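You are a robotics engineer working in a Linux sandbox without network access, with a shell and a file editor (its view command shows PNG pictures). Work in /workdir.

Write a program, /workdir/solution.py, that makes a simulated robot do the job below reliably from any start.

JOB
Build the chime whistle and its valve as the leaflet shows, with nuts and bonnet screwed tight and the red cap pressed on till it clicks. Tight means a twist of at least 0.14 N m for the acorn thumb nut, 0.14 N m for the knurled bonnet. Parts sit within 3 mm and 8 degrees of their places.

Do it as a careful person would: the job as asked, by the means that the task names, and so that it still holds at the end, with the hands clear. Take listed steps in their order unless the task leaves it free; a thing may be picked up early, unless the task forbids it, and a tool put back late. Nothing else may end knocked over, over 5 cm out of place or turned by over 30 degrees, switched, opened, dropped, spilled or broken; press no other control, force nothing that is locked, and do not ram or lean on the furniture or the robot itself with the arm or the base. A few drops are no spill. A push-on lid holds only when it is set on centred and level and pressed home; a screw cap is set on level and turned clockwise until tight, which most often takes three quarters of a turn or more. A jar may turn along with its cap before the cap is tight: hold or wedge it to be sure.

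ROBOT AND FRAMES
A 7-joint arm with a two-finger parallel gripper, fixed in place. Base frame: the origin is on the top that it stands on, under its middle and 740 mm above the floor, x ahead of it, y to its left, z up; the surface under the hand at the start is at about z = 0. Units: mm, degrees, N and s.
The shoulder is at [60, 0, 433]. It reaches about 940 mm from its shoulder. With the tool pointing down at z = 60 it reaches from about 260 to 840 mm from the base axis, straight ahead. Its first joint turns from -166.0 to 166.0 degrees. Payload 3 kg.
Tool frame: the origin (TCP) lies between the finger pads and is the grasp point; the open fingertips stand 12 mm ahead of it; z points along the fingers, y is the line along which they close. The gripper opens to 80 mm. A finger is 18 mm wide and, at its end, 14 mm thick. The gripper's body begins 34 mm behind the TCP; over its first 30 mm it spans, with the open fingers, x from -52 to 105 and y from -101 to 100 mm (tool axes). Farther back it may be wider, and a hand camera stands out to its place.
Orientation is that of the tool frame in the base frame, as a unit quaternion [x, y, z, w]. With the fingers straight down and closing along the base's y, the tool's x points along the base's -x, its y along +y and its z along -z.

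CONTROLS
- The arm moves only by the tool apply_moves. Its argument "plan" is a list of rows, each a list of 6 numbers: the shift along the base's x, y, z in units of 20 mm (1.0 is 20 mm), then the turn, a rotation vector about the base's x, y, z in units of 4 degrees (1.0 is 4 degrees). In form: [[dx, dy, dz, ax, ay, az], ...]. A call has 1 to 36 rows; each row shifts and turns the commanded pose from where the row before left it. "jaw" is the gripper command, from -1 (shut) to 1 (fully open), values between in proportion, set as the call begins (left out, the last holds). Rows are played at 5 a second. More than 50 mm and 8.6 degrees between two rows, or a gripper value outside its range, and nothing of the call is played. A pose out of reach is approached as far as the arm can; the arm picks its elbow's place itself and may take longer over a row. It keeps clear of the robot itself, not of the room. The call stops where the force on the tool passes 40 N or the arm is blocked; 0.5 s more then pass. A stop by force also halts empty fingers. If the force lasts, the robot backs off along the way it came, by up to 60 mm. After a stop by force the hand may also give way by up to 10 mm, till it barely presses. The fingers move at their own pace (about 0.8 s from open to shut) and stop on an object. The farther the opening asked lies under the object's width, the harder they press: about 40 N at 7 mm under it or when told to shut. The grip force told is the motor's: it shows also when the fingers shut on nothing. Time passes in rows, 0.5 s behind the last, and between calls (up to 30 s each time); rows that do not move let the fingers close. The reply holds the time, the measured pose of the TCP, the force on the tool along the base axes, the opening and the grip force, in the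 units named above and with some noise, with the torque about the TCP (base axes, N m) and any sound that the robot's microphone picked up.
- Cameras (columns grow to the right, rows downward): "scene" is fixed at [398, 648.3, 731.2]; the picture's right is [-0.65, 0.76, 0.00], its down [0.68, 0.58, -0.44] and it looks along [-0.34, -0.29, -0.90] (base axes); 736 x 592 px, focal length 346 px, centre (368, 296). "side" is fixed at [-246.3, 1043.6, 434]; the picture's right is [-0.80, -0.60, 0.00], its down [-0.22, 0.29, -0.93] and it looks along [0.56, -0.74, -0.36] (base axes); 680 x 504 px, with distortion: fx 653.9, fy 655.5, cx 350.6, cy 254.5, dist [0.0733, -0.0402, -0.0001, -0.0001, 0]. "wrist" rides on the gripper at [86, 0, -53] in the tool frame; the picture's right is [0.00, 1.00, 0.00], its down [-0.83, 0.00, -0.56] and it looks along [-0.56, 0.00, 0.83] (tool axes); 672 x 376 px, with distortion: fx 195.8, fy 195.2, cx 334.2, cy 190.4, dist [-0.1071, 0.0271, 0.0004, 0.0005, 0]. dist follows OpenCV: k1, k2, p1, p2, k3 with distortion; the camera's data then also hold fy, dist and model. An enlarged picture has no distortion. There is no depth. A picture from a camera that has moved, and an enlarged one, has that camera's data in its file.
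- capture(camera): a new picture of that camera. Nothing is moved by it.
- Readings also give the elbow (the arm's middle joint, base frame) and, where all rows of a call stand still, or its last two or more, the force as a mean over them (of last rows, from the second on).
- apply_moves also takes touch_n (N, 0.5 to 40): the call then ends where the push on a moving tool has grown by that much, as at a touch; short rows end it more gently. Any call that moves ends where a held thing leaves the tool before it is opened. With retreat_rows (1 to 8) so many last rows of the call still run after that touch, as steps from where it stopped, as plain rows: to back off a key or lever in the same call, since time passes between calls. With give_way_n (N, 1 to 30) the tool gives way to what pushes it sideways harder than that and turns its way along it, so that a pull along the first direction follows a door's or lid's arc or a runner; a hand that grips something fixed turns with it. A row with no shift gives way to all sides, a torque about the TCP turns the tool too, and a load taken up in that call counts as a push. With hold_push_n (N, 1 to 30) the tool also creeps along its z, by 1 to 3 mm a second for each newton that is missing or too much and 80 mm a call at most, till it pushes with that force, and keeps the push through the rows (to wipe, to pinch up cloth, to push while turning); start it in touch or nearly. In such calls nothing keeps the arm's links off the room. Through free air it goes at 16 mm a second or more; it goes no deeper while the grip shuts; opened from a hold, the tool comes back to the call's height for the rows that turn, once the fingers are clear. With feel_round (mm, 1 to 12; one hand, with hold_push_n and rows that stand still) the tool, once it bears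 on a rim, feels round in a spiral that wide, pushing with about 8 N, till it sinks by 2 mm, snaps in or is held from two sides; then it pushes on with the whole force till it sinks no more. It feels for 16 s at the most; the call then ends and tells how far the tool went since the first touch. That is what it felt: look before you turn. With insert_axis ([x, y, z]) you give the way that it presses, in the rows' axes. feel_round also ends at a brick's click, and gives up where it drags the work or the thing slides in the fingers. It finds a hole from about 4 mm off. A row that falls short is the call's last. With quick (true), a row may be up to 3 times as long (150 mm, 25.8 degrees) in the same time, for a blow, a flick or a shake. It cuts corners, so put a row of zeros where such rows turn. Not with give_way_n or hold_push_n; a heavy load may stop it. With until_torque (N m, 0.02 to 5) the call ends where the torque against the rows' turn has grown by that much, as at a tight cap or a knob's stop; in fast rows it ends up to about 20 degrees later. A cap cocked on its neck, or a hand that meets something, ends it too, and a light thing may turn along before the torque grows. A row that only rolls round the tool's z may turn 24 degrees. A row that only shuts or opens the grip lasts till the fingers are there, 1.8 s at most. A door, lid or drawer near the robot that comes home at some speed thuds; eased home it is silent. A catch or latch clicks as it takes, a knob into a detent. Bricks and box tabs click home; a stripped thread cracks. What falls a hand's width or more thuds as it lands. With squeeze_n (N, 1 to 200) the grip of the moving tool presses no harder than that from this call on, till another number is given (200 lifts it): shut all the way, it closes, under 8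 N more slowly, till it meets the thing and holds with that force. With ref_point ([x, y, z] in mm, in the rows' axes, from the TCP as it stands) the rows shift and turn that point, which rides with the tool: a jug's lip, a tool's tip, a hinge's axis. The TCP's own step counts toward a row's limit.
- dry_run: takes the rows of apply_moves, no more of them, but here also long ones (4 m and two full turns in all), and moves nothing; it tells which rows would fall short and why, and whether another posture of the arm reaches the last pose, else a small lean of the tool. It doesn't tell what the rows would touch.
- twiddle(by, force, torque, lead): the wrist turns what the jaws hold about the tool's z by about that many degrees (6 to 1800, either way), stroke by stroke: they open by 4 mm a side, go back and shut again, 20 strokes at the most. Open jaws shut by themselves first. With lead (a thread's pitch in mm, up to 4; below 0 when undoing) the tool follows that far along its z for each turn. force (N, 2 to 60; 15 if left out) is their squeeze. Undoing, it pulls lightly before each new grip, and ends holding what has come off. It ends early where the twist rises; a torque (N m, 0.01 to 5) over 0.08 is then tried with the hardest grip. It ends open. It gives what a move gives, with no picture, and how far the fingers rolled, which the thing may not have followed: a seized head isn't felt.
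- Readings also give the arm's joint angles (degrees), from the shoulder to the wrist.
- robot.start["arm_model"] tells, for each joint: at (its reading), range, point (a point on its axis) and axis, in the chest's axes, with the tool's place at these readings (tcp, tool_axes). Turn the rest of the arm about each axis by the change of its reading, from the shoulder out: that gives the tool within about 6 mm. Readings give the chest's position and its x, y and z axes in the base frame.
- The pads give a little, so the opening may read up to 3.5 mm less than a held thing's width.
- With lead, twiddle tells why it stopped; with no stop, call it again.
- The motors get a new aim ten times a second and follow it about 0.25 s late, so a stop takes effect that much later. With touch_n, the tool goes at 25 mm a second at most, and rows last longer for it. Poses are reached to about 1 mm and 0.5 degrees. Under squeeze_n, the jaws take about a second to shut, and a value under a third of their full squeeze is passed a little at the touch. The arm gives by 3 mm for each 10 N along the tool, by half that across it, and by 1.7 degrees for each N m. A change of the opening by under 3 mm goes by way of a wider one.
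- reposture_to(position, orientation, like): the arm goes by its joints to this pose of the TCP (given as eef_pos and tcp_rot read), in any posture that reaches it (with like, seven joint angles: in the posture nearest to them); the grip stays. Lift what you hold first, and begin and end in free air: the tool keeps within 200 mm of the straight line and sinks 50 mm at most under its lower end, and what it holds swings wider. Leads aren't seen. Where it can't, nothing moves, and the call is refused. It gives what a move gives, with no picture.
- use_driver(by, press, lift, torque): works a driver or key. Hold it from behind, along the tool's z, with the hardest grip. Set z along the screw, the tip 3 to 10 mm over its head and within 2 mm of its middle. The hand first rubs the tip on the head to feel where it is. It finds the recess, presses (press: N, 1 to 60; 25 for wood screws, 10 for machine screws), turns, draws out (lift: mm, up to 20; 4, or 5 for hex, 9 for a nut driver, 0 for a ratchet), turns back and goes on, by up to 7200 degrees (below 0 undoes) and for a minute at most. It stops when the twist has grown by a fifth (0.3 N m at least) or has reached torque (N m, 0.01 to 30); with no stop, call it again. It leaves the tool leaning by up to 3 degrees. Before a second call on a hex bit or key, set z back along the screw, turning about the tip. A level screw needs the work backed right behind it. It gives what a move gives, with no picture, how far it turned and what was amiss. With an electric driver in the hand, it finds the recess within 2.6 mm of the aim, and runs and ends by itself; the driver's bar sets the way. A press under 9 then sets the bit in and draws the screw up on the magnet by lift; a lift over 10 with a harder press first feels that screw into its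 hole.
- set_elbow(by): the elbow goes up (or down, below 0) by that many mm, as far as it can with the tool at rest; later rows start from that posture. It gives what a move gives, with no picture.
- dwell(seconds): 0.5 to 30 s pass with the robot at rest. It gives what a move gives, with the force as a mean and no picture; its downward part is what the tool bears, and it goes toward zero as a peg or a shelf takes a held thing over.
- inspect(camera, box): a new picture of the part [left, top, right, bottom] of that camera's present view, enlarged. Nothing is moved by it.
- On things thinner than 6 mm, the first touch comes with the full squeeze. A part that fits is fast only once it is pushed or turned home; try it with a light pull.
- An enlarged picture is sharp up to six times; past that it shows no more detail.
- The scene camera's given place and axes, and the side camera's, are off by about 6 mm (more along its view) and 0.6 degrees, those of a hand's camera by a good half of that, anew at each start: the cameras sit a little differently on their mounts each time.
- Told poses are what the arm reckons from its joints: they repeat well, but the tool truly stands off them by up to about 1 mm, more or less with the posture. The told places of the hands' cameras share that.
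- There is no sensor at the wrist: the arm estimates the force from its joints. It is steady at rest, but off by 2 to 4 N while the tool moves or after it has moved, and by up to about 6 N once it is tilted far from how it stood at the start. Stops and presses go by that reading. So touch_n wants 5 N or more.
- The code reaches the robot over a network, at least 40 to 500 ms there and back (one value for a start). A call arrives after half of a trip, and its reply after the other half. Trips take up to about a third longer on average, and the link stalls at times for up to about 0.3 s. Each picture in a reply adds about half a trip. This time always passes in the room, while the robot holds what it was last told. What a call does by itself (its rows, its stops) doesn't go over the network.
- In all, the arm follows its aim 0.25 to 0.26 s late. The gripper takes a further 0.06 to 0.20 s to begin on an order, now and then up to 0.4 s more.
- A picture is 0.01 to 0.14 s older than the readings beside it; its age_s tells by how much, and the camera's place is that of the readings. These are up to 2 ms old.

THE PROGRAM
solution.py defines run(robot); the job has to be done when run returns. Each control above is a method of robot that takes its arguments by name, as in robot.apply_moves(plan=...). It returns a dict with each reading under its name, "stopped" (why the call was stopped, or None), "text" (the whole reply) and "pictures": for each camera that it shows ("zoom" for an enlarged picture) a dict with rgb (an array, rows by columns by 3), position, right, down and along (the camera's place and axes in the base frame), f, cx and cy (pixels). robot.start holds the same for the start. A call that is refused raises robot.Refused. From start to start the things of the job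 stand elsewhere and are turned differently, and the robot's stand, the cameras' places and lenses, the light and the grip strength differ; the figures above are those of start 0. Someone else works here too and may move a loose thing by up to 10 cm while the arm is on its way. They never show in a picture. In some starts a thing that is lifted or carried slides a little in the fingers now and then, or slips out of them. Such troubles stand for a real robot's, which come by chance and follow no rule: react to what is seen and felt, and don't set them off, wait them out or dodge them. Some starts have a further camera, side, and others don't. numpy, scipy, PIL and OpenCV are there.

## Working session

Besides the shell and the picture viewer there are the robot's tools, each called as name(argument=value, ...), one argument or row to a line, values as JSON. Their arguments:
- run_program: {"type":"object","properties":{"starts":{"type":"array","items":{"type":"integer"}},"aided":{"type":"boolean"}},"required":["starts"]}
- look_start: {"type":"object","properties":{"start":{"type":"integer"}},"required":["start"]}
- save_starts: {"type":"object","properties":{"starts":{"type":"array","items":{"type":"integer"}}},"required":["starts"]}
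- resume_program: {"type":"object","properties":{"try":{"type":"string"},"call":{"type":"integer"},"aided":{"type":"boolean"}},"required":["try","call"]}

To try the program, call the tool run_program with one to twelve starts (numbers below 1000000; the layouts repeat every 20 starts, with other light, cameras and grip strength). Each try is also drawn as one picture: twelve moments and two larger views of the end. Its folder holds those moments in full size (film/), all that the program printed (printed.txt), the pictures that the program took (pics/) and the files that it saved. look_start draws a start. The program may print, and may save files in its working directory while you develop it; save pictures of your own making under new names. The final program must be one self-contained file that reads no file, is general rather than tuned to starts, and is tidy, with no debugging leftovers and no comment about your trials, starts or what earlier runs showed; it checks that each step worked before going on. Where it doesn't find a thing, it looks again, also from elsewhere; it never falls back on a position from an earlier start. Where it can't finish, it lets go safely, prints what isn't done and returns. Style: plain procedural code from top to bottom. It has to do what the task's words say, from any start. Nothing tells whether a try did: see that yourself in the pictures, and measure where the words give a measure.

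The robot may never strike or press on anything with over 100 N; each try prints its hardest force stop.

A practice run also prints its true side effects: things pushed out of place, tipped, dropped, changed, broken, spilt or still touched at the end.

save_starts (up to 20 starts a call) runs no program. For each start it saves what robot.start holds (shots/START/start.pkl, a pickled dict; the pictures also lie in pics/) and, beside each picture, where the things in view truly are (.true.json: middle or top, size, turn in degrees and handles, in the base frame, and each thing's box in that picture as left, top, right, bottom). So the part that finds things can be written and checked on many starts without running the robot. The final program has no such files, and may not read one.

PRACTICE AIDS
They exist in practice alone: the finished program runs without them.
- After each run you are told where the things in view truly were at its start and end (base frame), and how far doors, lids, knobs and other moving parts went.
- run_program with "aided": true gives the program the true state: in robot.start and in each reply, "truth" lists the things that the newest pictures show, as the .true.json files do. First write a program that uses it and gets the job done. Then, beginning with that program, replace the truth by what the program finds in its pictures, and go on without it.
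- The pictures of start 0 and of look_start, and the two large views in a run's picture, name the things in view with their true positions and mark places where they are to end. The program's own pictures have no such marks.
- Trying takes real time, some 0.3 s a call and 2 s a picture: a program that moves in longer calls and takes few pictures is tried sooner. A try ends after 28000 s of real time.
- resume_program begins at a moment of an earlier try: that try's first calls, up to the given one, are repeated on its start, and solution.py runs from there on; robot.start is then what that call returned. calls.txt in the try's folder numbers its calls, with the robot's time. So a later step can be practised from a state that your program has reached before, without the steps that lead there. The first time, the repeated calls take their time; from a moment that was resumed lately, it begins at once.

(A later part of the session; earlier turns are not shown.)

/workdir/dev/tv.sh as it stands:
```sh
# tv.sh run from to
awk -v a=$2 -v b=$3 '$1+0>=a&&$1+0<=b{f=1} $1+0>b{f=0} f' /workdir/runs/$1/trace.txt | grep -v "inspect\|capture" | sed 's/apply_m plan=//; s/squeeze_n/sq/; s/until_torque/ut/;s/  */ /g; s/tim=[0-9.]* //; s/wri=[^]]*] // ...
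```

```bash
cd /workdir; cat src/60_plan.py
```

```text
# ---------------------------------------------------------------- planning grasps

STANDING_LEANS = (0, 10, -12, 20, -20, 27, -27, 34, -33, 41, 48, 60)
UPTURNED_LEANS = (154, 157, 161, 168, 180, -136, -145)


def crowding(clearance):
    return 3 * np.exp(-clearance / 2.5)


def hold_of(name, lean, grip, aside, ahead):
    """A part in the tool frame, gripped at a height up its axis that lies aside and ahead mm off the TCP."""
    axis, pivot = tool_frame(0, lean)[2], np.array([aside, 0.0, ahead])
    return dict(name=name, axis=axis, foot=pivot - grip[0] * axis, width=grip[1], pivot=pivot)


def lean_of(hold):
    return np.degrees(np.arctan2(hold['axis'][0], -hold['axis'][2]))


def fits_hand(hold):
    boxes = hand_model(int(np.ceil(hold['width'])))[0]
    gaps = box_distance(surface(hold)[:, None], boxes[:, 0], boxes[:, 1]).min(0)
    return gaps[:2].min() > -0.4 and gaps[2:].min() > 1.5


def upright_frame(hold, azimuth):
    """The tool's orientation that makes a held part stand upright, the camera towards azimuth."""
    R = tool_frame(azimuth, lean_of(hold))
    return spin(np.degrees(np.cross(R @ hold['axis'], UP))) @ R


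def hidden_by_hand(view, hold, points):
    p, R, _ = view['tool']
    hidden = behind_hand(view, points)
    return hidden if hold is None else hidden | behind_part(SHAPES[hold['name']], p + R @ hold['foot'], R @ hold['axis'], points, view['p'])


def viewpoint(cell, room, hold, R, step):
    """A place near a step's seat from which the wrist camera sees it past the fingers and the held part."""
    tip = placed(cell['manifold'], step['over'])
    around = tip + corners((-7, -7, -min(10, step['bare'])), (7, 7, 0))
    forwards, above = unit(np.cross(UP, R[:, 1])), tip - R @ hold['foot']
    for up, back in ((22, 0), (22, 18), (38, 0), (25, 40), (50, 20), (30, 65), (60, 45), (25, -30), (50, -40), (80, 0), (90, 50), (90, -50)):
        p = above + up * UP - back * forwards
        view = dict(camera_at(cell, p, R), tool=(p, R, hold['width']))
        if in_picture(view, project(view, around), 25).all() and not hidden_by_hand(view, hold, around).any():
            load = p + surface(hold) @ R.T
            ray = tip + np.arange(25, 120, 6)[:, None] * unit(view['p'] - tip)
            if min(hand_clearance(room, p, R, 40), cdist(np.vstack([load[::3], ray]), room[1]).min(), block_distance(room, load).min()) > 8:
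                return [above + up * UP, p]
    return None


def plan_placing(cell, room, hold, step):
    """The best way to bring a held part down on its seat, or None."""
    opening = hold['width'] + 8
    tip = placed(cell['manifold'], step['over'])
    drops = np.arange(0, step['drop'] + 1, 2)
    stud = hold['foot'] + (step['over'][2] - step['home'] - np.add.outer(drops, np.arange(0, 60, 2)))[..., None] * hold['axis']
    palm = hand_model(int(np.ceil(opening)))[0][6:]
    drops = drops[box_distance(stud[:, :, None], palm[:, 0], palm[:, 1]).min((1, 2)) > 3][:6]
    ways = {}
    for k in range(24):
        azimuth = cell['manifold'][2] + 15 * k - 5
        R = upright_frame(hold, azimuth)
        home = tip * [1, 1, 0] + step['home'] * UP - R @ hold['foot']
        for drop in drops:
            if hand_clearance(room, home + drop * UP, R, opening) > (0.5 if drop == drops[-1] else 2.5):
                clearance = min(hand_clearance(room, home + (drop + up) * UP, R, opening) for up in (0, 15, 35, 60))
                found = clearance > 0.5 and posture_for(room, home + drop * UP, R, cell['joints'])
                if found:
                    cost = found[1] + crowding(clearance) + drop / 40 + tried_before(cell, home, R)
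                    ways[k] = dict(cost=cost, azimuth=azimuth, drop=drop, R=R, home=home, found=found)
                break
    if 'tight' in step:
        for k, way in ways.items():
            clockwise = next(n for n in range(1, 10) if n == 9 or (k - n) % 24 not in ways)
            way['cost'] += 0.3 * (9 - min(clockwise, (LIMITS[6, 1] - way['found'][0][6]) / 15))
    best = None
    for way in sorted(ways.values(), key=lambda way: way['cost']):
        if best and best['cost'] < way['cost'] + 0.5:
            break
        places = viewpoint(cell, room, hold, way['R'], step)
        found = places and posture_for(room, way['home'] + way['drop'] * UP, way['R'], cell['joints'], onward=places)
        high = found and raised(dict(cell, held=hold, opening=hold['width']), room, places[1], way['R'], found[0], 170)
        if high and (best is None or way['cost'] + found[1] - way['found'][1] < best['cost']):
            best = dict(way, cost=way['cost'] + found[1] - way['found'][1], view=places[1], high=high)
    return best


def tried_before(cell, p, R):
    """A cost for doing again what has not worked."""
    return sum(2.0 for q, S in cell['tried'] if np.linalg.norm(p - q) < 25 and np.trace(R.T @ S) > 2.75)


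def grasps(part, makeshift):
    """The ways to take hold of a part, the handiest first: cost, key, hold and the tool's orientation.
    Makeshift ones, by its very top or from end to end, will do for moving it only."""
    name, shape, tilt = part['name'], SHAPES[part['name']], angle_between(part['axis'], UP)
    lying = turn(2, heading(part['axis'] if 0.1 < tilt < 179.9 else part['foot'] - SHOULDER)) @ turn(1, tilt)
    leans = STANDING_LEANS if tilt < 8 else UPTURNED_LEANS if tilt > 160 else range(-128 if makeshift else -72, 130, 8)
    grips = shape['grips'] + [shape.get('top_grip', (shape['height'] - 4, shape['grips'][0][1]))] * int(makeshift and tilt < 8)
    found = []
    for lean in leans:
        frames = lying @ tool_frame(np.arange(0, 360, 15), lean)
        slant, roll = np.degrees(np.arccos(-frames[:, 2, 2].clip(-1, 1))), np.degrees(np.arcsin(np.abs(frames[:, 2, 1]).clip(0, 1)))
        usable = (slant < 66) & (roll < 35)
        corner = [(5.5 * np.sign(lean * (tilt - abs(lean))), 8)] * int(45 < tilt < 135 or makeshift and lean != 0)
        for rank, grip in enumerate(grips):
            for aside, ahead in [(0, 0), (0, 3), (0, 6), (0, 8)] + corner:
                hold = hold_of(name, lean, grip, aside, ahead)
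                if usable.any() and fits_hand(hold):
                    cost = abs(lean) / (25 if lean > 0 else 15) + (slant / 35) ** 2 + (roll / 18) ** 2 + 0.4 * rank + (ahead / 7) ** 2
                    cost += abs(aside) / 4 + 0.15 * abs(lean - 154) * (tilt > 160 and lean > 0)
                    found += [(c, (lean, grip, aside, ahead), hold, R) for c, R in zip(cost[usable], frames[usable])]
    if makeshift and abs(tilt - 90) < 12 and shape['height'] < 62:
        for side in (90, -90):
            for R in lying @ turn(1, -90) @ tool_frame(side, np.array([0, 12, -12, 24, -24, 33, -33, 42, 50])):
                for ahead in np.arange(0, shape['radius'] + 4, 4):
                    axis = part['axis'] @ R
                    hold = dict(name=name, axis=axis, foot=ahead * UP - axis * shape['height'] / 2, width=shape['height'], pivot=ahead * UP)
                    cost = 7 + 3 * R[2, 2] + (ahead / 9) ** 2 + 3 * (shape['kind'] == 'bell')
                    found += [(cost, (side, 'ends', 0, ahead), hold, R)] * int(fits_hand(hold))
    return sorted(found, key=lambda grasp: grasp[0])


def askew(part):
    """Last resorts, as grasps gives them: the hand comes down aslant or to one side of the part, and the
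    closing fingers pull it straight. The hold tells under 'open' how the part lies until then."""
    found, variants = [], {}
    for cost, key, hold, R in grasps(part, True):
        if key[1] == 'ends' or key not in variants:
            variants[key] = []
            about = UP @ R if key[1] == 'ends' else np.cross(hold['axis'], [0, 1, 0])
            for skew in (0, 14, -14, 27, -27) if key[3] not in (3, 4, 6) else ():
                twist = spin(skew * about)
                skewed = dict(hold, axis=twist @ hold['axis'], foot=hold['pivot'] + twist @ (hold['foot'] - hold['pivot']))
                points = surface(skewed)
                half = np.abs(points[(np.abs(points[:, 0]) < 13) & (points[:, 2] > -30), 1]).max()
                for side in (0, 0.5, -0.5, 1, -1)[skew == 0:5 if half < 28 else 1]:
                    shifted = dict(skewed, foot=skewed['foot'] + [0, side * (36 - half), 0], width=2 * (half + abs(side) * (36 - half)))
                    if shifted['width'] < 73 and fits_hand(shifted):
                        variants[key].append((abs(skew) / 10 + 1.5 * abs(side), dict(hold, open=shifted), twist.T))
        found += [(cost + extra, key, other, R @ twist) for extra, other, twist in variants[key]]
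    return sorted(found, key=lambda grasp: grasp[0])


def best_grasp(cell, room, part, step, candidates):
    """The best of some grasps that there is room for, or None."""
    best, placings = None, {}
    for base, key, hold, R in candidates:
        if best and base > 0.4 * best['cost'] + 0.6 * best['base'] - 0.2:
            break
        before = hold.get('open', hold)
        p = part['foot'] - R @ before['foot']
        if placings.get(key, True) is None or not within_reach(p, R):
            continue
        way = unit(UP - R[:, 2]) if R[2, 2] > -0.9 else UP
        for spare in (16, 8) if before['width'] <= 64 else (8,):
            opening = before['width'] + spare
            clearance = hand_clearance(room, p, R, opening)
            if not -5 < clearance < 3:
                break
        cost = base + crowding(clearance) + (16 - spare) / 16 + tried_before(cell, p, R)
        if clearance < 0.6 or (best and cost > best['cost']):
            continue
        if min(hand_clearance(room, p + d * way, R, opening) for d in (12, 30, HOVER)) < 0.6:
            continue
        high = posture_for(room, p, R, cell['joints'], onward=[p + HOVER * way])
        if not high:
            continue
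        ray = np.linspace(middle(part), p + HOVER * way + R @ cell['mount'][0], 16)[2:]
        cost += high[1] + 2 * ramp(min(cdist(ray, room[1]).min(), block_distance(room, ray).min() + 6), 16, 4)
        way_out = not (best and cost > best['cost']) and freed(dict(cell, held=hold, opening=hold['width']), room, p + HOVER * way, R, high[0], 110)
        if not way_out:
            continue
        cost += 2 * (way_out[0] is None)
        if key not in placings:
            placings[key] = plan_placing(cell, room, hold, step) if step else dict(cost=0)
        if placings[key] and (best is None or cost + placings[key]['cost'] < best['cost']):
            best = dict(cost=cost + placings[key]['cost'], base=base, hold=hold, key=key, p=p, R=R, way=way, opening=opening, posture=high[0])
    return best


def plan_pick(cell, part, step, anyhow=False):
    """The best grasp of a loose part, or None. With a step, the grasp also lets it be put on its seat."""
    rooms = [room_of(cell, part)] + [room_of(cell, part, pegs=False)] * int(ground_under(cell, middle(part)) > 0)
    for kind in [lambda: grasps(part, step is None)] + [lambda: askew(part)] * anyhow:
        for room in rooms:
            if plan := best_grasp(cell, room, part, step, kind()):
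                return plan
    return None


def plan_setting_down(cell, tilt):
    """Where and how to put the held part down on free ground, its axis at tilt from upright; or None."""
    hold, room = cell['held'], room_of(cell)
    spots = MAP[::5, ::5][cv2.erode(cell['table'], disc(49))[::5, ::5] > 0]
    spots = np.array([np.append(spot, ground_under(cell, np.append(spot, 0))) for spot in spots[np.abs(np.linalg.norm(spots - SHOULDER[:2], axis=1) - 470) < 170]])
    free = np.minimum(cdist(spots[:, :2], room[1][::3, :2]).min(1), block_distance(room, spots + 70 * UP) + 60 * (block_distance(room, spots + 70 * UP) > 58))
    for board in cell['boards']:
        free = np.minimum(free, 2 * np.abs(box_distance(relative(board, spots)[:, :2], *BOARD[:, :2])))
    tool_tilt = min(((lean_of(hold) + side * tilt + 180) % 360 - 180 for side in (1, -1)), key=lambda angle: abs(angle - 12))
    tool_tilt *= abs(hold['axis'][1]) < 0.7
    ways = []
    for spot in spots[np.argsort(np.linalg.norm(spots - cell['p'], axis=1) / 8 - np.minimum(free, 110))[:12]]:
        for azimuth in range(0, 360, 30):
            R = tool_frame(azimuth, tool_tilt)
            p = resting(hold['name'], spot, R @ hold['axis'], spot[2])['foot'] - R @ hold['foot']
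            fall = next((up for up in range(0, 30, 2) if hand_clearance(room, p + up * UP, R, hold['width'] + 10) > 0.6), None)
            high = fall is not None and posture_for(room, p + fall * UP, R, cell['joints'], onward=[p + (fall + HOVER) * UP])
            if high:
                ways.append(dict(cost=high[1] + fall / 2 + tried_before(cell, p, R), p=p + fall * UP, R=R, posture=high[0], spot=spot))
        if len(ways) > 5:
            break
    return min(ways, key=lambda way: way['cost'], default=None)


def swung(p, R, centre, angle):
    """A tool pose turned clockwise about the vertical line through a centre."""
    return centre + turn(2, -angle) @ (p - centre), turn(2, -angle) @ R


def turning_room(room, p, R, centre, opening, posture, way):
    """How far the hand can turn about a vertical line, clockwise (way 1) or back (-1), and its posture then."""
    for angle in range(5, 330, 5):
        q, S = swung(p, R, centre, way * angle)
        after = posture + np.eye(7)[6] * 5 * way if R[2, 2] < -0.9995 else posture_after(room, posture, q, S)
        if after is None or not LIMITS[6, 0] + 6 < after[6] < LIMITS[6, 1] - 6 or hand_clearance(room, q, S, opening) < 2:
            break
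        posture = after
    return angle - 5, posture


def plan_strokes(cell, step):
    """The hand's pose at the start of the longest screwing stroke that there is room for, or None."""
    room, opening, best = room_of(cell), SHAPES[step['name']]['grips'][0][1] + 7, None
    for tilt in (0, -8, -13, -18, 15, 30):
        for height in step['grip']:
            centre = placed(cell['manifold'], step['over'] * [1, 1, 0] + (step['tight'] + height) * UP)
            for azimuth in (heading(centre - SHOULDER) + 180, cell['manifold'][2], cell['manifold'][2] + 180):
                R = tool_frame(azimuth, tilt)
                p = centre - 6 * UP - 6 * R[:, 2]
                high = hand_clearance(room, p, R, opening) > 2 and posture_for(room, p, R, cell['joints'], onward=[p + 50 * UP])
                low = posture_after(room, high[0], p, R) if high else None
                if low is None:
                    continue
                (ahead, _), (back, posture) = (turning_room(room, p, R, centre, opening, low, way) for way in (1, -1))
                p, R = swung(p, R, centre, -back)
                worth = (ahead + back) * (1 - abs(tilt) / 80) * (1 - (height - step['grip'][0]) / 50) / (1 + tried_before(cell, p, R) / 10)
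                posture = posture_after(room, posture, p + 50 * UP, R)
                if posture is not None and (best is None or worth > best['worth']):
                    best = dict(worth=worth, span=ahead + back, pose=(p, R), centre=centre, posture=posture, opening=opening)
                if best and best['worth'] > 240:
                    return best
        if best and best['span'] > 90:
            break
    return best
```

```bash
cd /workdir; cat src/47_parts.py src/35_models.py
```

```text
# ---------------------------------------------------------------- finding the parts

def platforms(cell):
    """The flat things that a part can rest on, apart from the table: the pose and the box of each."""
    return [(board, BOARD) for board in cell['boards']] + [(cell['manifold'], PLATE)]


def ground_under(cell, point):
    return max([box[1, 2] for pose, box in platforms(cell) if np.all(np.abs(relative(pose, point)[:2]) < box[1, :2])], default=0.0)


def resting(name, spot, axis, ground):
    """A part with its middle over a spot and its lowest point on the ground."""
    shape = SHAPES[name]
    lowest_point = (shape['profile'][:, 1] * axis[2] - shape['profile'][:, 0] * np.hypot(*axis[:2])).min()
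    return dict(name=name, axis=axis, foot=np.append(spot[:2] - axis[:2] * shape['height'] / 2, ground - lowest_point))


def can_rest(cell, part, ground):
    """Whether a part's middle is over a platform, if it is on one, or else the part is clear of them all."""
    points = surface(part) if ground == 0 else middle(part)[None] * [1, 1, 0] + 5 * UP
    inside = -min(box_distance(relative(pose, points), box[0] - 99 * UP, box[1] + 99 * UP * (ground > 0)).min() for pose, box in platforms(cell))
    return inside < 2 if ground == 0 else inside > -1


def stances(shape):
    """The directions that the axis of a part at rest can have."""
    axes = [UP] + list(pointing(np.arange(0, 360, 15), shape['rest']))
    return axes + [-UP] * (shape['kind'] in ('chamber', 'bell', 'bonnet', 'cap'))


def bodies(part):
    """The convex pieces of a part, as points."""
    frame = frame_about(part['axis'])
    return [part['foot'] + ring @ frame.T for ring in SHAPES[part['name']]['rings']]


def tinted(cell, view):
    return (colours(cell, view)['brass'] + colours(cell, view)['red'] > 0.5).astype(np.float32)


def free_ground(cell, view):
    """A mask of the pixels that show neither the hand nor any of the big things. Brass or red that shows
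    against a plain side of one of these is taken to stand before it."""
    plain = [box_edges(STAND[0] - 8, STAND[1] + 8, 40)[0], placed(cell['manifold'], corners(PLATE[0] - 2, PLATE[1] + 2))]
    pieces = [corners(BAR[0] - 3, BAR[1] + (34, 3, 2))] + [foot + ring * [1.3, 1.3, 1.02] for shape, foot in FITTINGS for ring in shape['rings']]
    pieces += [body + 2 * unit(body - middle(part)) for part in cell['built'] for body in bodies(part)]
    coloured = [placed(cell['manifold'], piece) for piece in pieces]
    if cell['leaflet'] is not None:
        sheet = placed(cell['leaflet'], box_edges(LEAFLET[0] - 5, LEAFLET[1] + 5, 40)[0] @ turn(1, LEAFLET_LEAN).T)
        plain += [sheet] + [placed(cell['leaflet'], piece) for piece in (corners(*EASEL[0]) * [1, 1.01, 0], corners(*EASEL[1]))]
        coloured += [sheet] * int((relative(cell['leaflet'], view['p']) @ turn(1, LEAFLET_LEAN))[0] < 10)
    mask = np.ones_like(uncovered(view))
    for body in plain:
        paint(view, mask, body, 0)
    mask = np.maximum(mask, tinted(cell, view)) * uncovered(view)
    for body in coloured:
        paint(view, mask, body, 0)
    return mask


def flatten(cell, view):
    """What a picture shows, laid out on the table top at one millimetre a pixel."""
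    height, width = view['rgb'].shape[:2]
    rim = at_height(view, np.array([(0, 0), (width, 0), (0, height), (width, height)]), 0)[:, :2]
    centre = at_height(view, np.array([width, height]) / 2, 0)[:2]
    origin, end = np.maximum(rim.min(0), centre - 380) - 70, np.minimum(rim.max(0), centre + 380) + 70
    x, y = np.meshgrid(*[np.arange(a, b) for a, b in zip(origin, end)])
    pixels = project(view, np.dstack([x, y, 0 * x]))
    table, around = (on_map(layer, np.dstack([x, y])) > 0.5 for layer in (cell['table'], cv2.dilate(cell['table'], disc(41))))
    known = (sample(free_ground(cell, view), pixels) > 0.99) & (table | around & (sample(tinted(cell, view), pixels) > 0.99))
    flat = dict(view=view, origin=origin, known=known.astype(np.float32), parts=[])
    nearness = max(1, 0.77 * view['p'][2] / max(view['p'][2] - 82, 0.3 * view['p'][2]))
    foreign = cv2.blur(sample(colours(cell, view)['table'] + colours(cell, view)['wood'], pixels), (3, 3)) < 0.75
    for colour, (least, most) in COLOURS.items():
        mask = sample(colours(cell, view)[colour], pixels)
        stretch = (foreign if colour == 'steel' else mask > 0.2) | (colour != 'brass') & ~in_picture(view, pixels, 1)
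        expanse = cv2.morphologyEx(stretch.astype(np.uint8), cv2.MORPH_OPEN, disc(int(most * nearness) | 1))
        mask *= 1 - cv2.dilate(expanse * in_picture(view, pixels, 1), disc(9))
        flat[colour] = cv2.morphologyEx(mask * known, cv2.MORPH_CLOSE, disc(least + 2))
    flat['steel'] *= 1 - cv2.dilate(np.maximum(flat['brass'], flat['red']), disc(5))
    return flat


def silhouette(flat, part):
    """The patch of table that a part hides, as a small mask and the place of its corner."""
    eye = flat['view']['p']
    shadows = [eye[:2] + (body - eye)[:, :2] * eye[2] / (eye[2] - body[:, 2:]) - flat['origin'] for body in bodies(part)]
    corner = np.floor(np.vstack(shadows).min(0)).astype(int) - 5
    mask = np.zeros((np.vstack(shadows).max(0).astype(int) - corner + 7)[::-1].clip(1, 400), np.float32)
    for shadow in shadows:
        cv2.fillConvexPoly(mask, cv2.convexHull(np.rint((shadow - corner) * 8).astype(np.int32)), 1, cv2.LINE_8, 3)
    return mask, corner


def window(image, corner, size):
    """A piece of an image, with zeros where it reaches beyond the image."""
    return cv2.warpAffine(image, np.array([[1, 0, -corner[0]], [0, 1, -corner[1]]], float), (int(size[1]), int(size[0])))


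def coverage(flat, part):
    """How much of a part's outline is in sight, is filled by its colour, and is overrun by it."""
    mask, corner = silhouette(flat, part)
    colour, known = (window(flat[key], corner, mask.shape) for key in (SHAPES[part['name']]['colour'], 'known'))
    rim = (cv2.dilate(mask, np.ones((7, 7))) - cv2.dilate(mask, np.ones((3, 3)))) * known
    seen, filled = (mask * known).sum(), (mask * known * colour).sum() + 10 * SHAPES[part['name']]['filled']
    return seen / mask.sum(), filled / (seen + 10), (rim * colour).sum() / (rim.sum() + 1)


def match_outline(cell, flat, colour, name, axis, spot, reach):
    """Shifts a part by up to reach mm to where its outline covers most of a colour."""
    part = resting(name, spot, axis, ground_under(cell, spot))
    mask, corner = silhouette(flat, part)
    gains = cv2.matchTemplate(window(colour, corner - reach, np.add(mask.shape, 2 * reach)), mask, cv2.TM_CCORR)
    shift = np.array(np.unravel_index(gains.argmax(), gains.shape)[::-1]) - reach
    return gains.max(), spot + np.append(shift, 0) * (1 - middle(part)[2] / flat['view']['p'][2])


def past(parts):
    """A test of which points can be seen past some parts."""
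    return lambda view, points: ~np.any([behind_part(SHAPES[part['name']], part['foot'], part['axis'], points, view['p']) for part in parts], 0)


def fit_resting(flat, name, spot, axis, ground, spans):
    """Fits the place of a part at rest, and the direction of one that lies on its side."""
    keep = past([other for other in flat['parts'] if 12 < np.linalg.norm((middle(other) - spot)[:2]) < 100])
    lying = abs(axis[2]) < 0.99
    tilt, prior = (SHAPES[name]['rest'], [3, 3, 10, SHAPES[name]['sway']]) if lying else (180 * (axis[2] < 0), [3, 3, 0.01, 0.01])

    def pose_of(values):
        part = resting(name, spot + np.append(values[:2], 0), pointing(heading(axis) + values[2], tilt + values[3]), ground)
        return part['foot'], part['axis']
    values, support, _ = fit_edges([flat['view']], part_model(SHAPES[name], pose_of), np.zeros(4), prior, spans, keep)
    foot, axis = pose_of(values)
    return dict(name=name, foot=foot, axis=axis), support


def ribs(view, part):
    """How much of a part's near side is crossed by edges, as the turns of a spring make them."""
    line = part['foot'] + np.linspace(0.15, 0.85, 80)[:, None] * SHAPES[part['name']]['height'] * part['axis']
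    pixels = project(view, line + 3 * frame_about(part['axis'], view['p'] - part['foot'])[:, 0])
    slope = sum(way * sample(gradient, pixels) for way, gradient in zip(unit(pixels[-1] - pixels[0]), gradients(view)))
    strength = (slope ** 2).sum(1)
    return np.mean(strength / (strength + (2 * EDGE_CONTRAST) ** 2))


def settle(cell, flat, name, axis, spot, spans=(2, 1.3, 0.8, 0.5, 0.4)):
    """Fits a resting part to a picture's edges; its merit tells how well it explains the picture."""
    best, first = dict(merit=-1), ground_under(cell, spot)
    ray = middle(resting(name, spot, axis, first)) - flat['view']['p']
    for ground in {ground_under(cell, spot + 9 * np.append(way, 0)) for way in CIRCLE[::3]}:
        part, support = fit_resting(flat, name, spot + ray * (ground - first) / ray[2], axis, ground, spans)
        seen, filled, overrun = coverage(flat, part)
        merit = min(support / SHAPES[name]['crisp'], max(support, 0.7)) * min(1, filled / SHAPES[name]['filled']) * (1 - overrun)
        merit *= (1 if can_rest(cell, part, ground) else 0.75) * (1 if axis[2] > 0.99 else 0.92)
        merit *= (0.4 + 0.6 * on_map(cell['table'], middle(part))) * (1 + SHAPES[name]['ribbed'] * ramp(ribs(flat['view'], part), 0.35, 0.7))
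        if merit * min(1, seen + 0.15) > best['merit']:
            best = dict(part, merit=merit * min(1, seen + 0.15), likeness=merit, seen=seen)
    return best


def identify(cell, flat, colour, blob):
    """The part that best explains a patch of one colour."""
    rows, columns = np.nonzero(blob)
    gains, eye = {}, flat['view']['p']
    centre = np.append(flat['origin'] + [columns.mean(), rows.mean()], 0)
    reach, guesses = int(min(max(np.ptp(rows), np.ptp(columns)) / 2, 45)) + 6, []
    for name, shape in SHAPES.items():
        if shape['colour'] == colour:
            gains[name] = (flat[colour] - 0.45 * shape['filled']) * flat['known']
            for axis in stances(shape):
                spot = centre + (eye - centre) * middle(resting(name, centre, axis, ground_under(cell, centre)))[2] / eye[2]
                score, spot = match_outline(cell, flat, gains[name], name, axis, spot * [1, 1, 0], reach)
                guesses.append((score * (1.1 if axis[2] > 0.99 else 1), spot, name, axis))
    guesses.sort(key=lambda guess: -guess[0])
    tried, fits = [], []
    for score, spot, name, axis in guesses:
        sure = any(fit['merit'] > SURE + 0.1 for fit in fits)
        enough = len(tried) >= (8 if sure else 14) or score < (0.7 if sure else 0.3) * guesses[0][0]
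        if enough and (colour != 'steel' or any(name == other and abs(axis[2] - way[2]) < 0.5 for other, way in tried)):
            continue
        if all(name != other or np.dot(axis, way) < 0.8 for other, way in tried):
            tried.append((name, axis))
            fits.append(settle(cell, flat, name, axis, match_outline(cell, flat, gains[name], name, axis, spot, 6)[1]))
    fits.sort(key=lambda fit: -fit['merit'])
    if colour == 'steel':
        for fit in {(fit['name'], fit['axis'][2] > 0.99): fit for fit in fits[::-1]}.values():
            shift = best_shift(flat['view'], *outline(SHAPES[fit['name']], fit['foot'], fit['axis'], eye), 10)
            spot = middle(fit) + shift - (middle(fit) - eye) * shift[2] / (middle(fit) - eye)[2]
            fits.append(settle(cell, flat, fit['name'], fit['axis'], spot * [1, 1, 0]))
    if fits and DOUBTFUL - 0.1 < fits[0]['merit'] < SURE + 0.1:
        fits += [settle(cell, flat, fit['name'], turn(2, angle) @ fit['axis'], middle(fit) * [1, 1, 0], WIDE_SPANS)
                 for fit in fits[:3] for angle in (0, -9, 9)[:1 if abs(fit['axis'][2]) > 0.99 else 3]]
    return max(fits, key=lambda fit: fit['merit'], default=dict(merit=0))


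def blobs(flat, colour):
    """The patches of one colour that nothing accounts for yet, the largest first."""
    mask = cv2.morphologyEx((flat[colour] * flat['known'] > 0.4).astype(np.uint8), cv2.MORPH_OPEN, disc(COLOURS[colour][0]))
    _, labels, stats, _ = cv2.connectedComponentsWithStats(mask)
    return [labels == k for k in 1 + np.argsort(-stats[1:, 4]) if stats[k, 4] > (30 if colour == 'steel' else 100)]


def account_for(flat, part):
    mask, corner = silhouette(flat, part)
    flat['known'] = flat['known'] * (1 - window(cv2.dilate(mask, np.ones((7, 7))), -corner, flat['known'].shape))
    flat['parts'] = flat['parts'] + [part]


def parts_in(cell, flat):
    """The parts in a picture that nothing accounts for yet."""
    found, before = [], dict(flat)
    for colour in COLOURS:
        for blob in blobs(flat, colour)[:8]:
            for _ in range(4):
                rest = [piece for piece in blobs(flat, colour) if (piece & blob).any()]
                part = identify(cell, flat, colour, rest[0]) if rest else dict(merit=0)
                if part['merit'] < DOUBTFUL:
                    break
                found.append(part)
                account_for(flat, part)
    for k, part in enumerate(found):
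        alone, later = dict(before), [other for other in found[k + 1:] if np.linalg.norm(middle(other) - middle(part)) < 90]
        if later and part['merit'] < SURE + 0.15:
            for other in found[:k] + later:
                account_for(alone, other)
            found[k] = max(part, settle(cell, alone, part['name'], part['axis'], middle(part) * [1, 1, 0]), key=lambda fit: fit['merit'])
    return found
def manifold_edges(cell, eye):
    """The edges of the manifold and of what is built on it that can be seen from the eye, in its own frame."""
    things = FITTINGS + [(SHAPES[part['name']], part['foot']) for part in cell['built']]
    edges = [box_edges(low, high, 4, eye) for low, high in (PLATE, BAR)]
    edges = [(points[points[:, 2] > box[0, 2]], ways[points[:, 2] > box[0, 2]]) for (points, ways), box in zip(edges, (PLATE, BAR))]
    edges += [outline(shape, foot, UP, eye, 1.2) for shape, foot in things]
    points, tangents = (np.vstack(column) for column in zip(*edges))
    owner = np.repeat(np.arange(len(edges)), [len(edge[0]) for edge in edges]) - 2
    hidden = crosses_box(points, eye, BAR[0] + 0.5, BAR[1] - 0.5)
    for k, (shape, foot) in enumerate(things):
        hidden |= (owner != k) & behind_part(shape, foot, UP, points, eye)
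    return points[~hidden], tangents[~hidden]


def fit_manifold(cell, views, pose, prior, spans, keep=None):
    """Fits the manifold's x, y, yaw and z and the six figures of the camera's mounting error."""
    def model(view, values):
        correct(view, values[4:])
        points, tangents = manifold_edges(cell, relative(values, view['p']) - values[3] * UP)

        def reproject(other):
            return project(correct(dict(view), other[4:]), placed(other, points) + other[3] * UP)
        return placed(values, points) + values[3] * UP, tangents @ turn(2, values[2]).T, reproject
    return fit_edges(views, model, np.concatenate([pose[:3], [0], cell['error']]), prior, spans, keep)


def fit_part(views, part, prior, spans, frame=None, keep=None):
    """Fits a part's middle (three figures, along frame) and the turn of its axis about frame's axes."""
    shape, centre = SHAPES[part['name']], middle(part)
    frame = np.eye(3) if frame is None else frame

    def pose_of(values):
        axis = spin(frame @ values[3:]) @ part['axis']
        return centre + frame @ values[:3] - axis * shape['height'] / 2, axis
    values, support, _ = fit_edges(views, part_model(shape, pose_of), np.zeros(6), prior, spans, keep)
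    foot, axis = pose_of(values)
    return dict(part, foot=foot, axis=axis), support
```

```bash
cd /workdir; W=260 sh dev/tv.sh 027_start226 22 36; grep -h "blocked" runs/02*/trace.txt | cut -c1-200 | sort | uniq -c | sort -rn | head; cat src/32_colour.py src/20_geom.py
```

```text
26 repostu -> eef=[203.0 566.8 285.4] for=[0.1 0.5 -0.8] ope=80.0 joi=[73.6 13.9 2.2 127.0 -1.1 29.1 0.7]
REFUSED reposture_to it found no way there; nothing moved
29 repostu -> eef=[-137.7 569.1 279.2] for=[0.6 -0.2 -0.3] ope=80.0 joi=[92.2 18.2 16.8 122.1 -5.8 32.3 -13.5]
REFUSED reposture_to it found no way there; nothing moved
30 repostu -> eef=[-296.6 498.5 280.9] for=[0.4 -0.2 2.0] ope=80.0 joi=[102.4 20.4 23.1 119.4 -7.2 33.9 -21.4]
REFUSED reposture_to it found no way there; nothing moved
31 8x[-134.3 -114. 5.2 0.1 1. 24.6] -> eef=[-374.2 432.1 284.0] for=[-0.3 0.4 -0.2] ope=80.0 joi=[105.9 21.0 29.1 119.5 -9.3 34.2 -25.0]
 TEXT stops so far: 1 | stopped in row 7: the arm was blocked (arm near the robot's body)
## Stopping: the arm was stopped (stopped in row 7: the arm was blocked (arm near the robot's body)
32 2x[ 0. 0. 20. 0. 0. 0.] -> eef=[-373.9 432.0 304.2] for=[-0.8 -0.2 0.6] ope=80.0 joi=[104.9 18.9 30.3 119.1 -7.8 36.6 -25.8]
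 TEXT stops so far: 1
33 3x[0. 0. 5. 0. 0. 0.] -> eef=[-374.2 431.9 309.3] for=[-0.4 -0.3 -0.4] ope=80.0 joi=[104.7 18.3 30.5 119.0 -7.4 37.2 -26.0]
 TEXT stops so far: 1
34 1x[0. 0. 0. 0. 0. 0.] jaw=1.0 -> eef=[-374.2 431.9 309.3] for=[-0.4 -0.3 -0.3] ope=80.0 joi=[104.7 18.3 30.5 119.0 -7.4 37.2 -26.0]
 TEXT stops so far: 1
## end real 118 cpu 20
      1 ## Stopping: the arm was stopped (stopped in row 7: the arm was blocked (arm near the robot's body); the commanded pose is now the measured one). Not done: small chamber, middle chamber, large chamber
      1     TEXT stops so far: 1 | stopped in row 7: the arm was blocked (arm near the robot's body); the commanded pose is now the measured one
      1     TEXT stops so far: 1 | stopped in row 3: the arm was blocked (arm near the robot's body); the commanded pose is now the measured one
# ---------------------------------------------------------------- colours

def ramp(values, zero, one):
    return np.clip((values - zero) / (one - zero), 0, 1)


def chroma(rgb):
    """Red and blue against green, and green itself, as logarithms."""
    log = np.log(cv2.GaussianBlur(rgb.astype(np.float32), (0, 0), 0.9) + 6)
    return np.dstack([log[..., 0] - log[..., 1], log[..., 2] - log[..., 1], log[..., 1]])


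def table_colour(views):
    """The colour of the green table top, against which all other colours are told."""
    tones = np.vstack([chroma(view['rgb'])[::3, ::3].reshape(-1, 3) for view in views])
    return np.median(tones[(tones[:, 0] + tones[:, 1] < -0.2) & (tones[:, 0] < -0.07)], 0).astype(np.float32)


def colours(cell, view):
    """How much each pixel looks like each material, from 0 to 1."""
    if 'colours' not in view:
        red, blue, light = np.moveaxis(chroma(view['rgb']) - cell['green'], 2, 0)
        yellow = ramp(blue, -0.11, -0.22) * ramp(red, 0.0, 0.08)
        plain = ramp(blue, 0.16, 0.07) * (1 - yellow)
        grey = ramp(blue, 0.07, 0.16) * ramp(red, 0.48, 0.34)
        rust = ramp(red, 0.47, 0.55) * ramp(blue, 0.04, -0.04)
        view['colours'] = dict(table=plain * ramp(red, 0.22, 0.1), wood=plain * ramp(red, 0.22, 0.32) * (1 - rust), grey=grey,
                               paper=grey * ramp(light, -0.15, 0.1), steel=grey * ramp(light, -1.1, -0.6),
                               brass=np.maximum(yellow, rust), red=ramp(red, 0.55, 0.9) * ramp(blue, -0.2, -0.05))
    return view['colours']
# ---------------------------------------------------------------- geometry

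def unit(v):
    v = np.asarray(v, float)
    return v / np.maximum(np.linalg.norm(v, axis=-1, keepdims=True), 1e-9)


def turn(axis, degrees):
    """Rotation matrices about the x, y or z axis (0, 1 or 2)."""
    a = np.radians(np.asarray(degrees, float))
    i, j = (axis + 1) % 3, (axis + 2) % 3
    m = np.zeros(a.shape + (3, 3))
    m[..., axis, axis] = 1
    m[..., i, i] = m[..., j, j] = np.cos(a)
    m[..., j, i] = np.sin(a)
    m[..., i, j] = -np.sin(a)
    return m


def spin(vector):
    """The rotation matrix of a rotation vector given in degrees."""
    return cv2.Rodrigues(np.radians(np.array(vector, float)))[0]


def spin_of(matrix):
    return np.degrees(cv2.Rodrigues(matrix)[0].ravel())


def angle_between(a, b):
    return np.degrees(np.arccos(np.clip(np.dot(unit(a), unit(b)), -1, 1)))


def heading(v):
    return np.degrees(np.arctan2(v[1], v[0]))


def pointing(azimuth, tilt):
    """The unit vector that leans from upright by tilt, towards azimuth."""
    return turn(2, azimuth) @ turn(1, tilt) @ UP


def frame_about(axis, towards=(1.0, 0.013, 0.007)):
    first = unit(towards - np.dot(towards, axis) * axis)
    return np.column_stack([first, np.cross(axis, first), axis])


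def tool_frame(azimuth, tilt=0.0):
    """The tool pointing down with its camera towards azimuth; a positive tilt raises the camera."""
    return turn(2, azimuth) @ turn(1, -np.asarray(tilt, float)) @ np.diag([1.0, -1.0, -1.0])


def placed(pose, points):
    """Points given in the frame of a level thing at pose (x, y, yaw), in the base frame."""
    return np.asarray(points, float) @ turn(2, pose[2]).T + [pose[0], pose[1], 0]


def relative(pose, points):
    return (np.asarray(points, float) - [pose[0], pose[1], 0]) @ turn(2, pose[2])


def corners(low, high):
    return np.array([[x, y, z] for x in (low[0], high[0]) for y in (low[1], high[1]) for z in (low[2], high[2])], float)


def box_distance(points, low, high):
    """Signed distance of points from an axis-parallel box."""
    beyond = [np.abs(points[..., k] - (low[..., k] + high[..., k]) / 2) - (high[..., k] - low[..., k]) / 2 for k in range(points.shape[-1])]
    return np.sqrt(sum(np.maximum(d, 0) ** 2 for d in beyond)) + np.minimum(reduce(np.maximum, beyond), 0)


def crosses_box(points, eye, low, high):
    """Whether the line of sight from each point to the eye passes through an axis-parallel box."""
    way = eye - points
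    way = np.where(np.abs(way) < 1e-9, 1e-9, way)
    a, b = (low - points) / way, (high - points) / way
    return np.maximum(np.minimum(a, b).max(-1), 0) < np.minimum(np.maximum(a, b).min(-1), 1)


def box_edges(low, high, step, eye=None):
    """Points along a box's edges and their directions; with an eye, only those that it can see."""
    points, tangents = [np.zeros((0, 3))], [np.zeros((0, 3))]
    for k in range(3):
        i, j = (k + 1) % 3, (k + 2) % 3
        count = max(1, int((high[k] - low[k]) / step))
        for a, b in ((low, low), (low, high), (high, low), (high, high)):
            if eye is None or any(eye[n] < low[n] if side is low else eye[n] > high[n] for n, side in ((i, a), (j, b))):
                line = np.zeros((count, 3))
                line[:, k], line[:, i], line[:, j] = low[k] + (np.arange(count) + 0.5) / count * (high[k] - low[k]), a[i], b[j]
                points.append(line)
                tangents.append(np.tile(np.eye(3)[k], (count, 1)))
    return np.vstack(points), np.vstack(tangents)


def behind_part(shape, foot, axis, points, eye):
    """Whether a turned part, taken as a stack of cylinders, hides points from the eye."""
    frame = frame_about(axis)
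    start, way = (points - foot) @ frame, (eye - points) @ frame
    way[:, 2] += 1e-6
    nearest = -(start[:, :2] * way[:, :2]).sum(1) / np.maximum((way[:, :2] ** 2).sum(1), 1e-9)
    hidden = np.zeros(len(points), bool)
    for ring in shape['rings']:
        ends = np.sort((np.array([[ring[:, 2].min()], [ring[:, 2].max()]]) - start[:, 2]) / way[:, 2], 0).clip(0, 1)
        closest = start[:, :2] + np.clip(nearest, *ends)[:, None] * way[:, :2]
        hidden |= (ends[1] > ends[0]) & (np.linalg.norm(closest, axis=1) < ring[:, 0].max() + 0.3)
    return hidden
```

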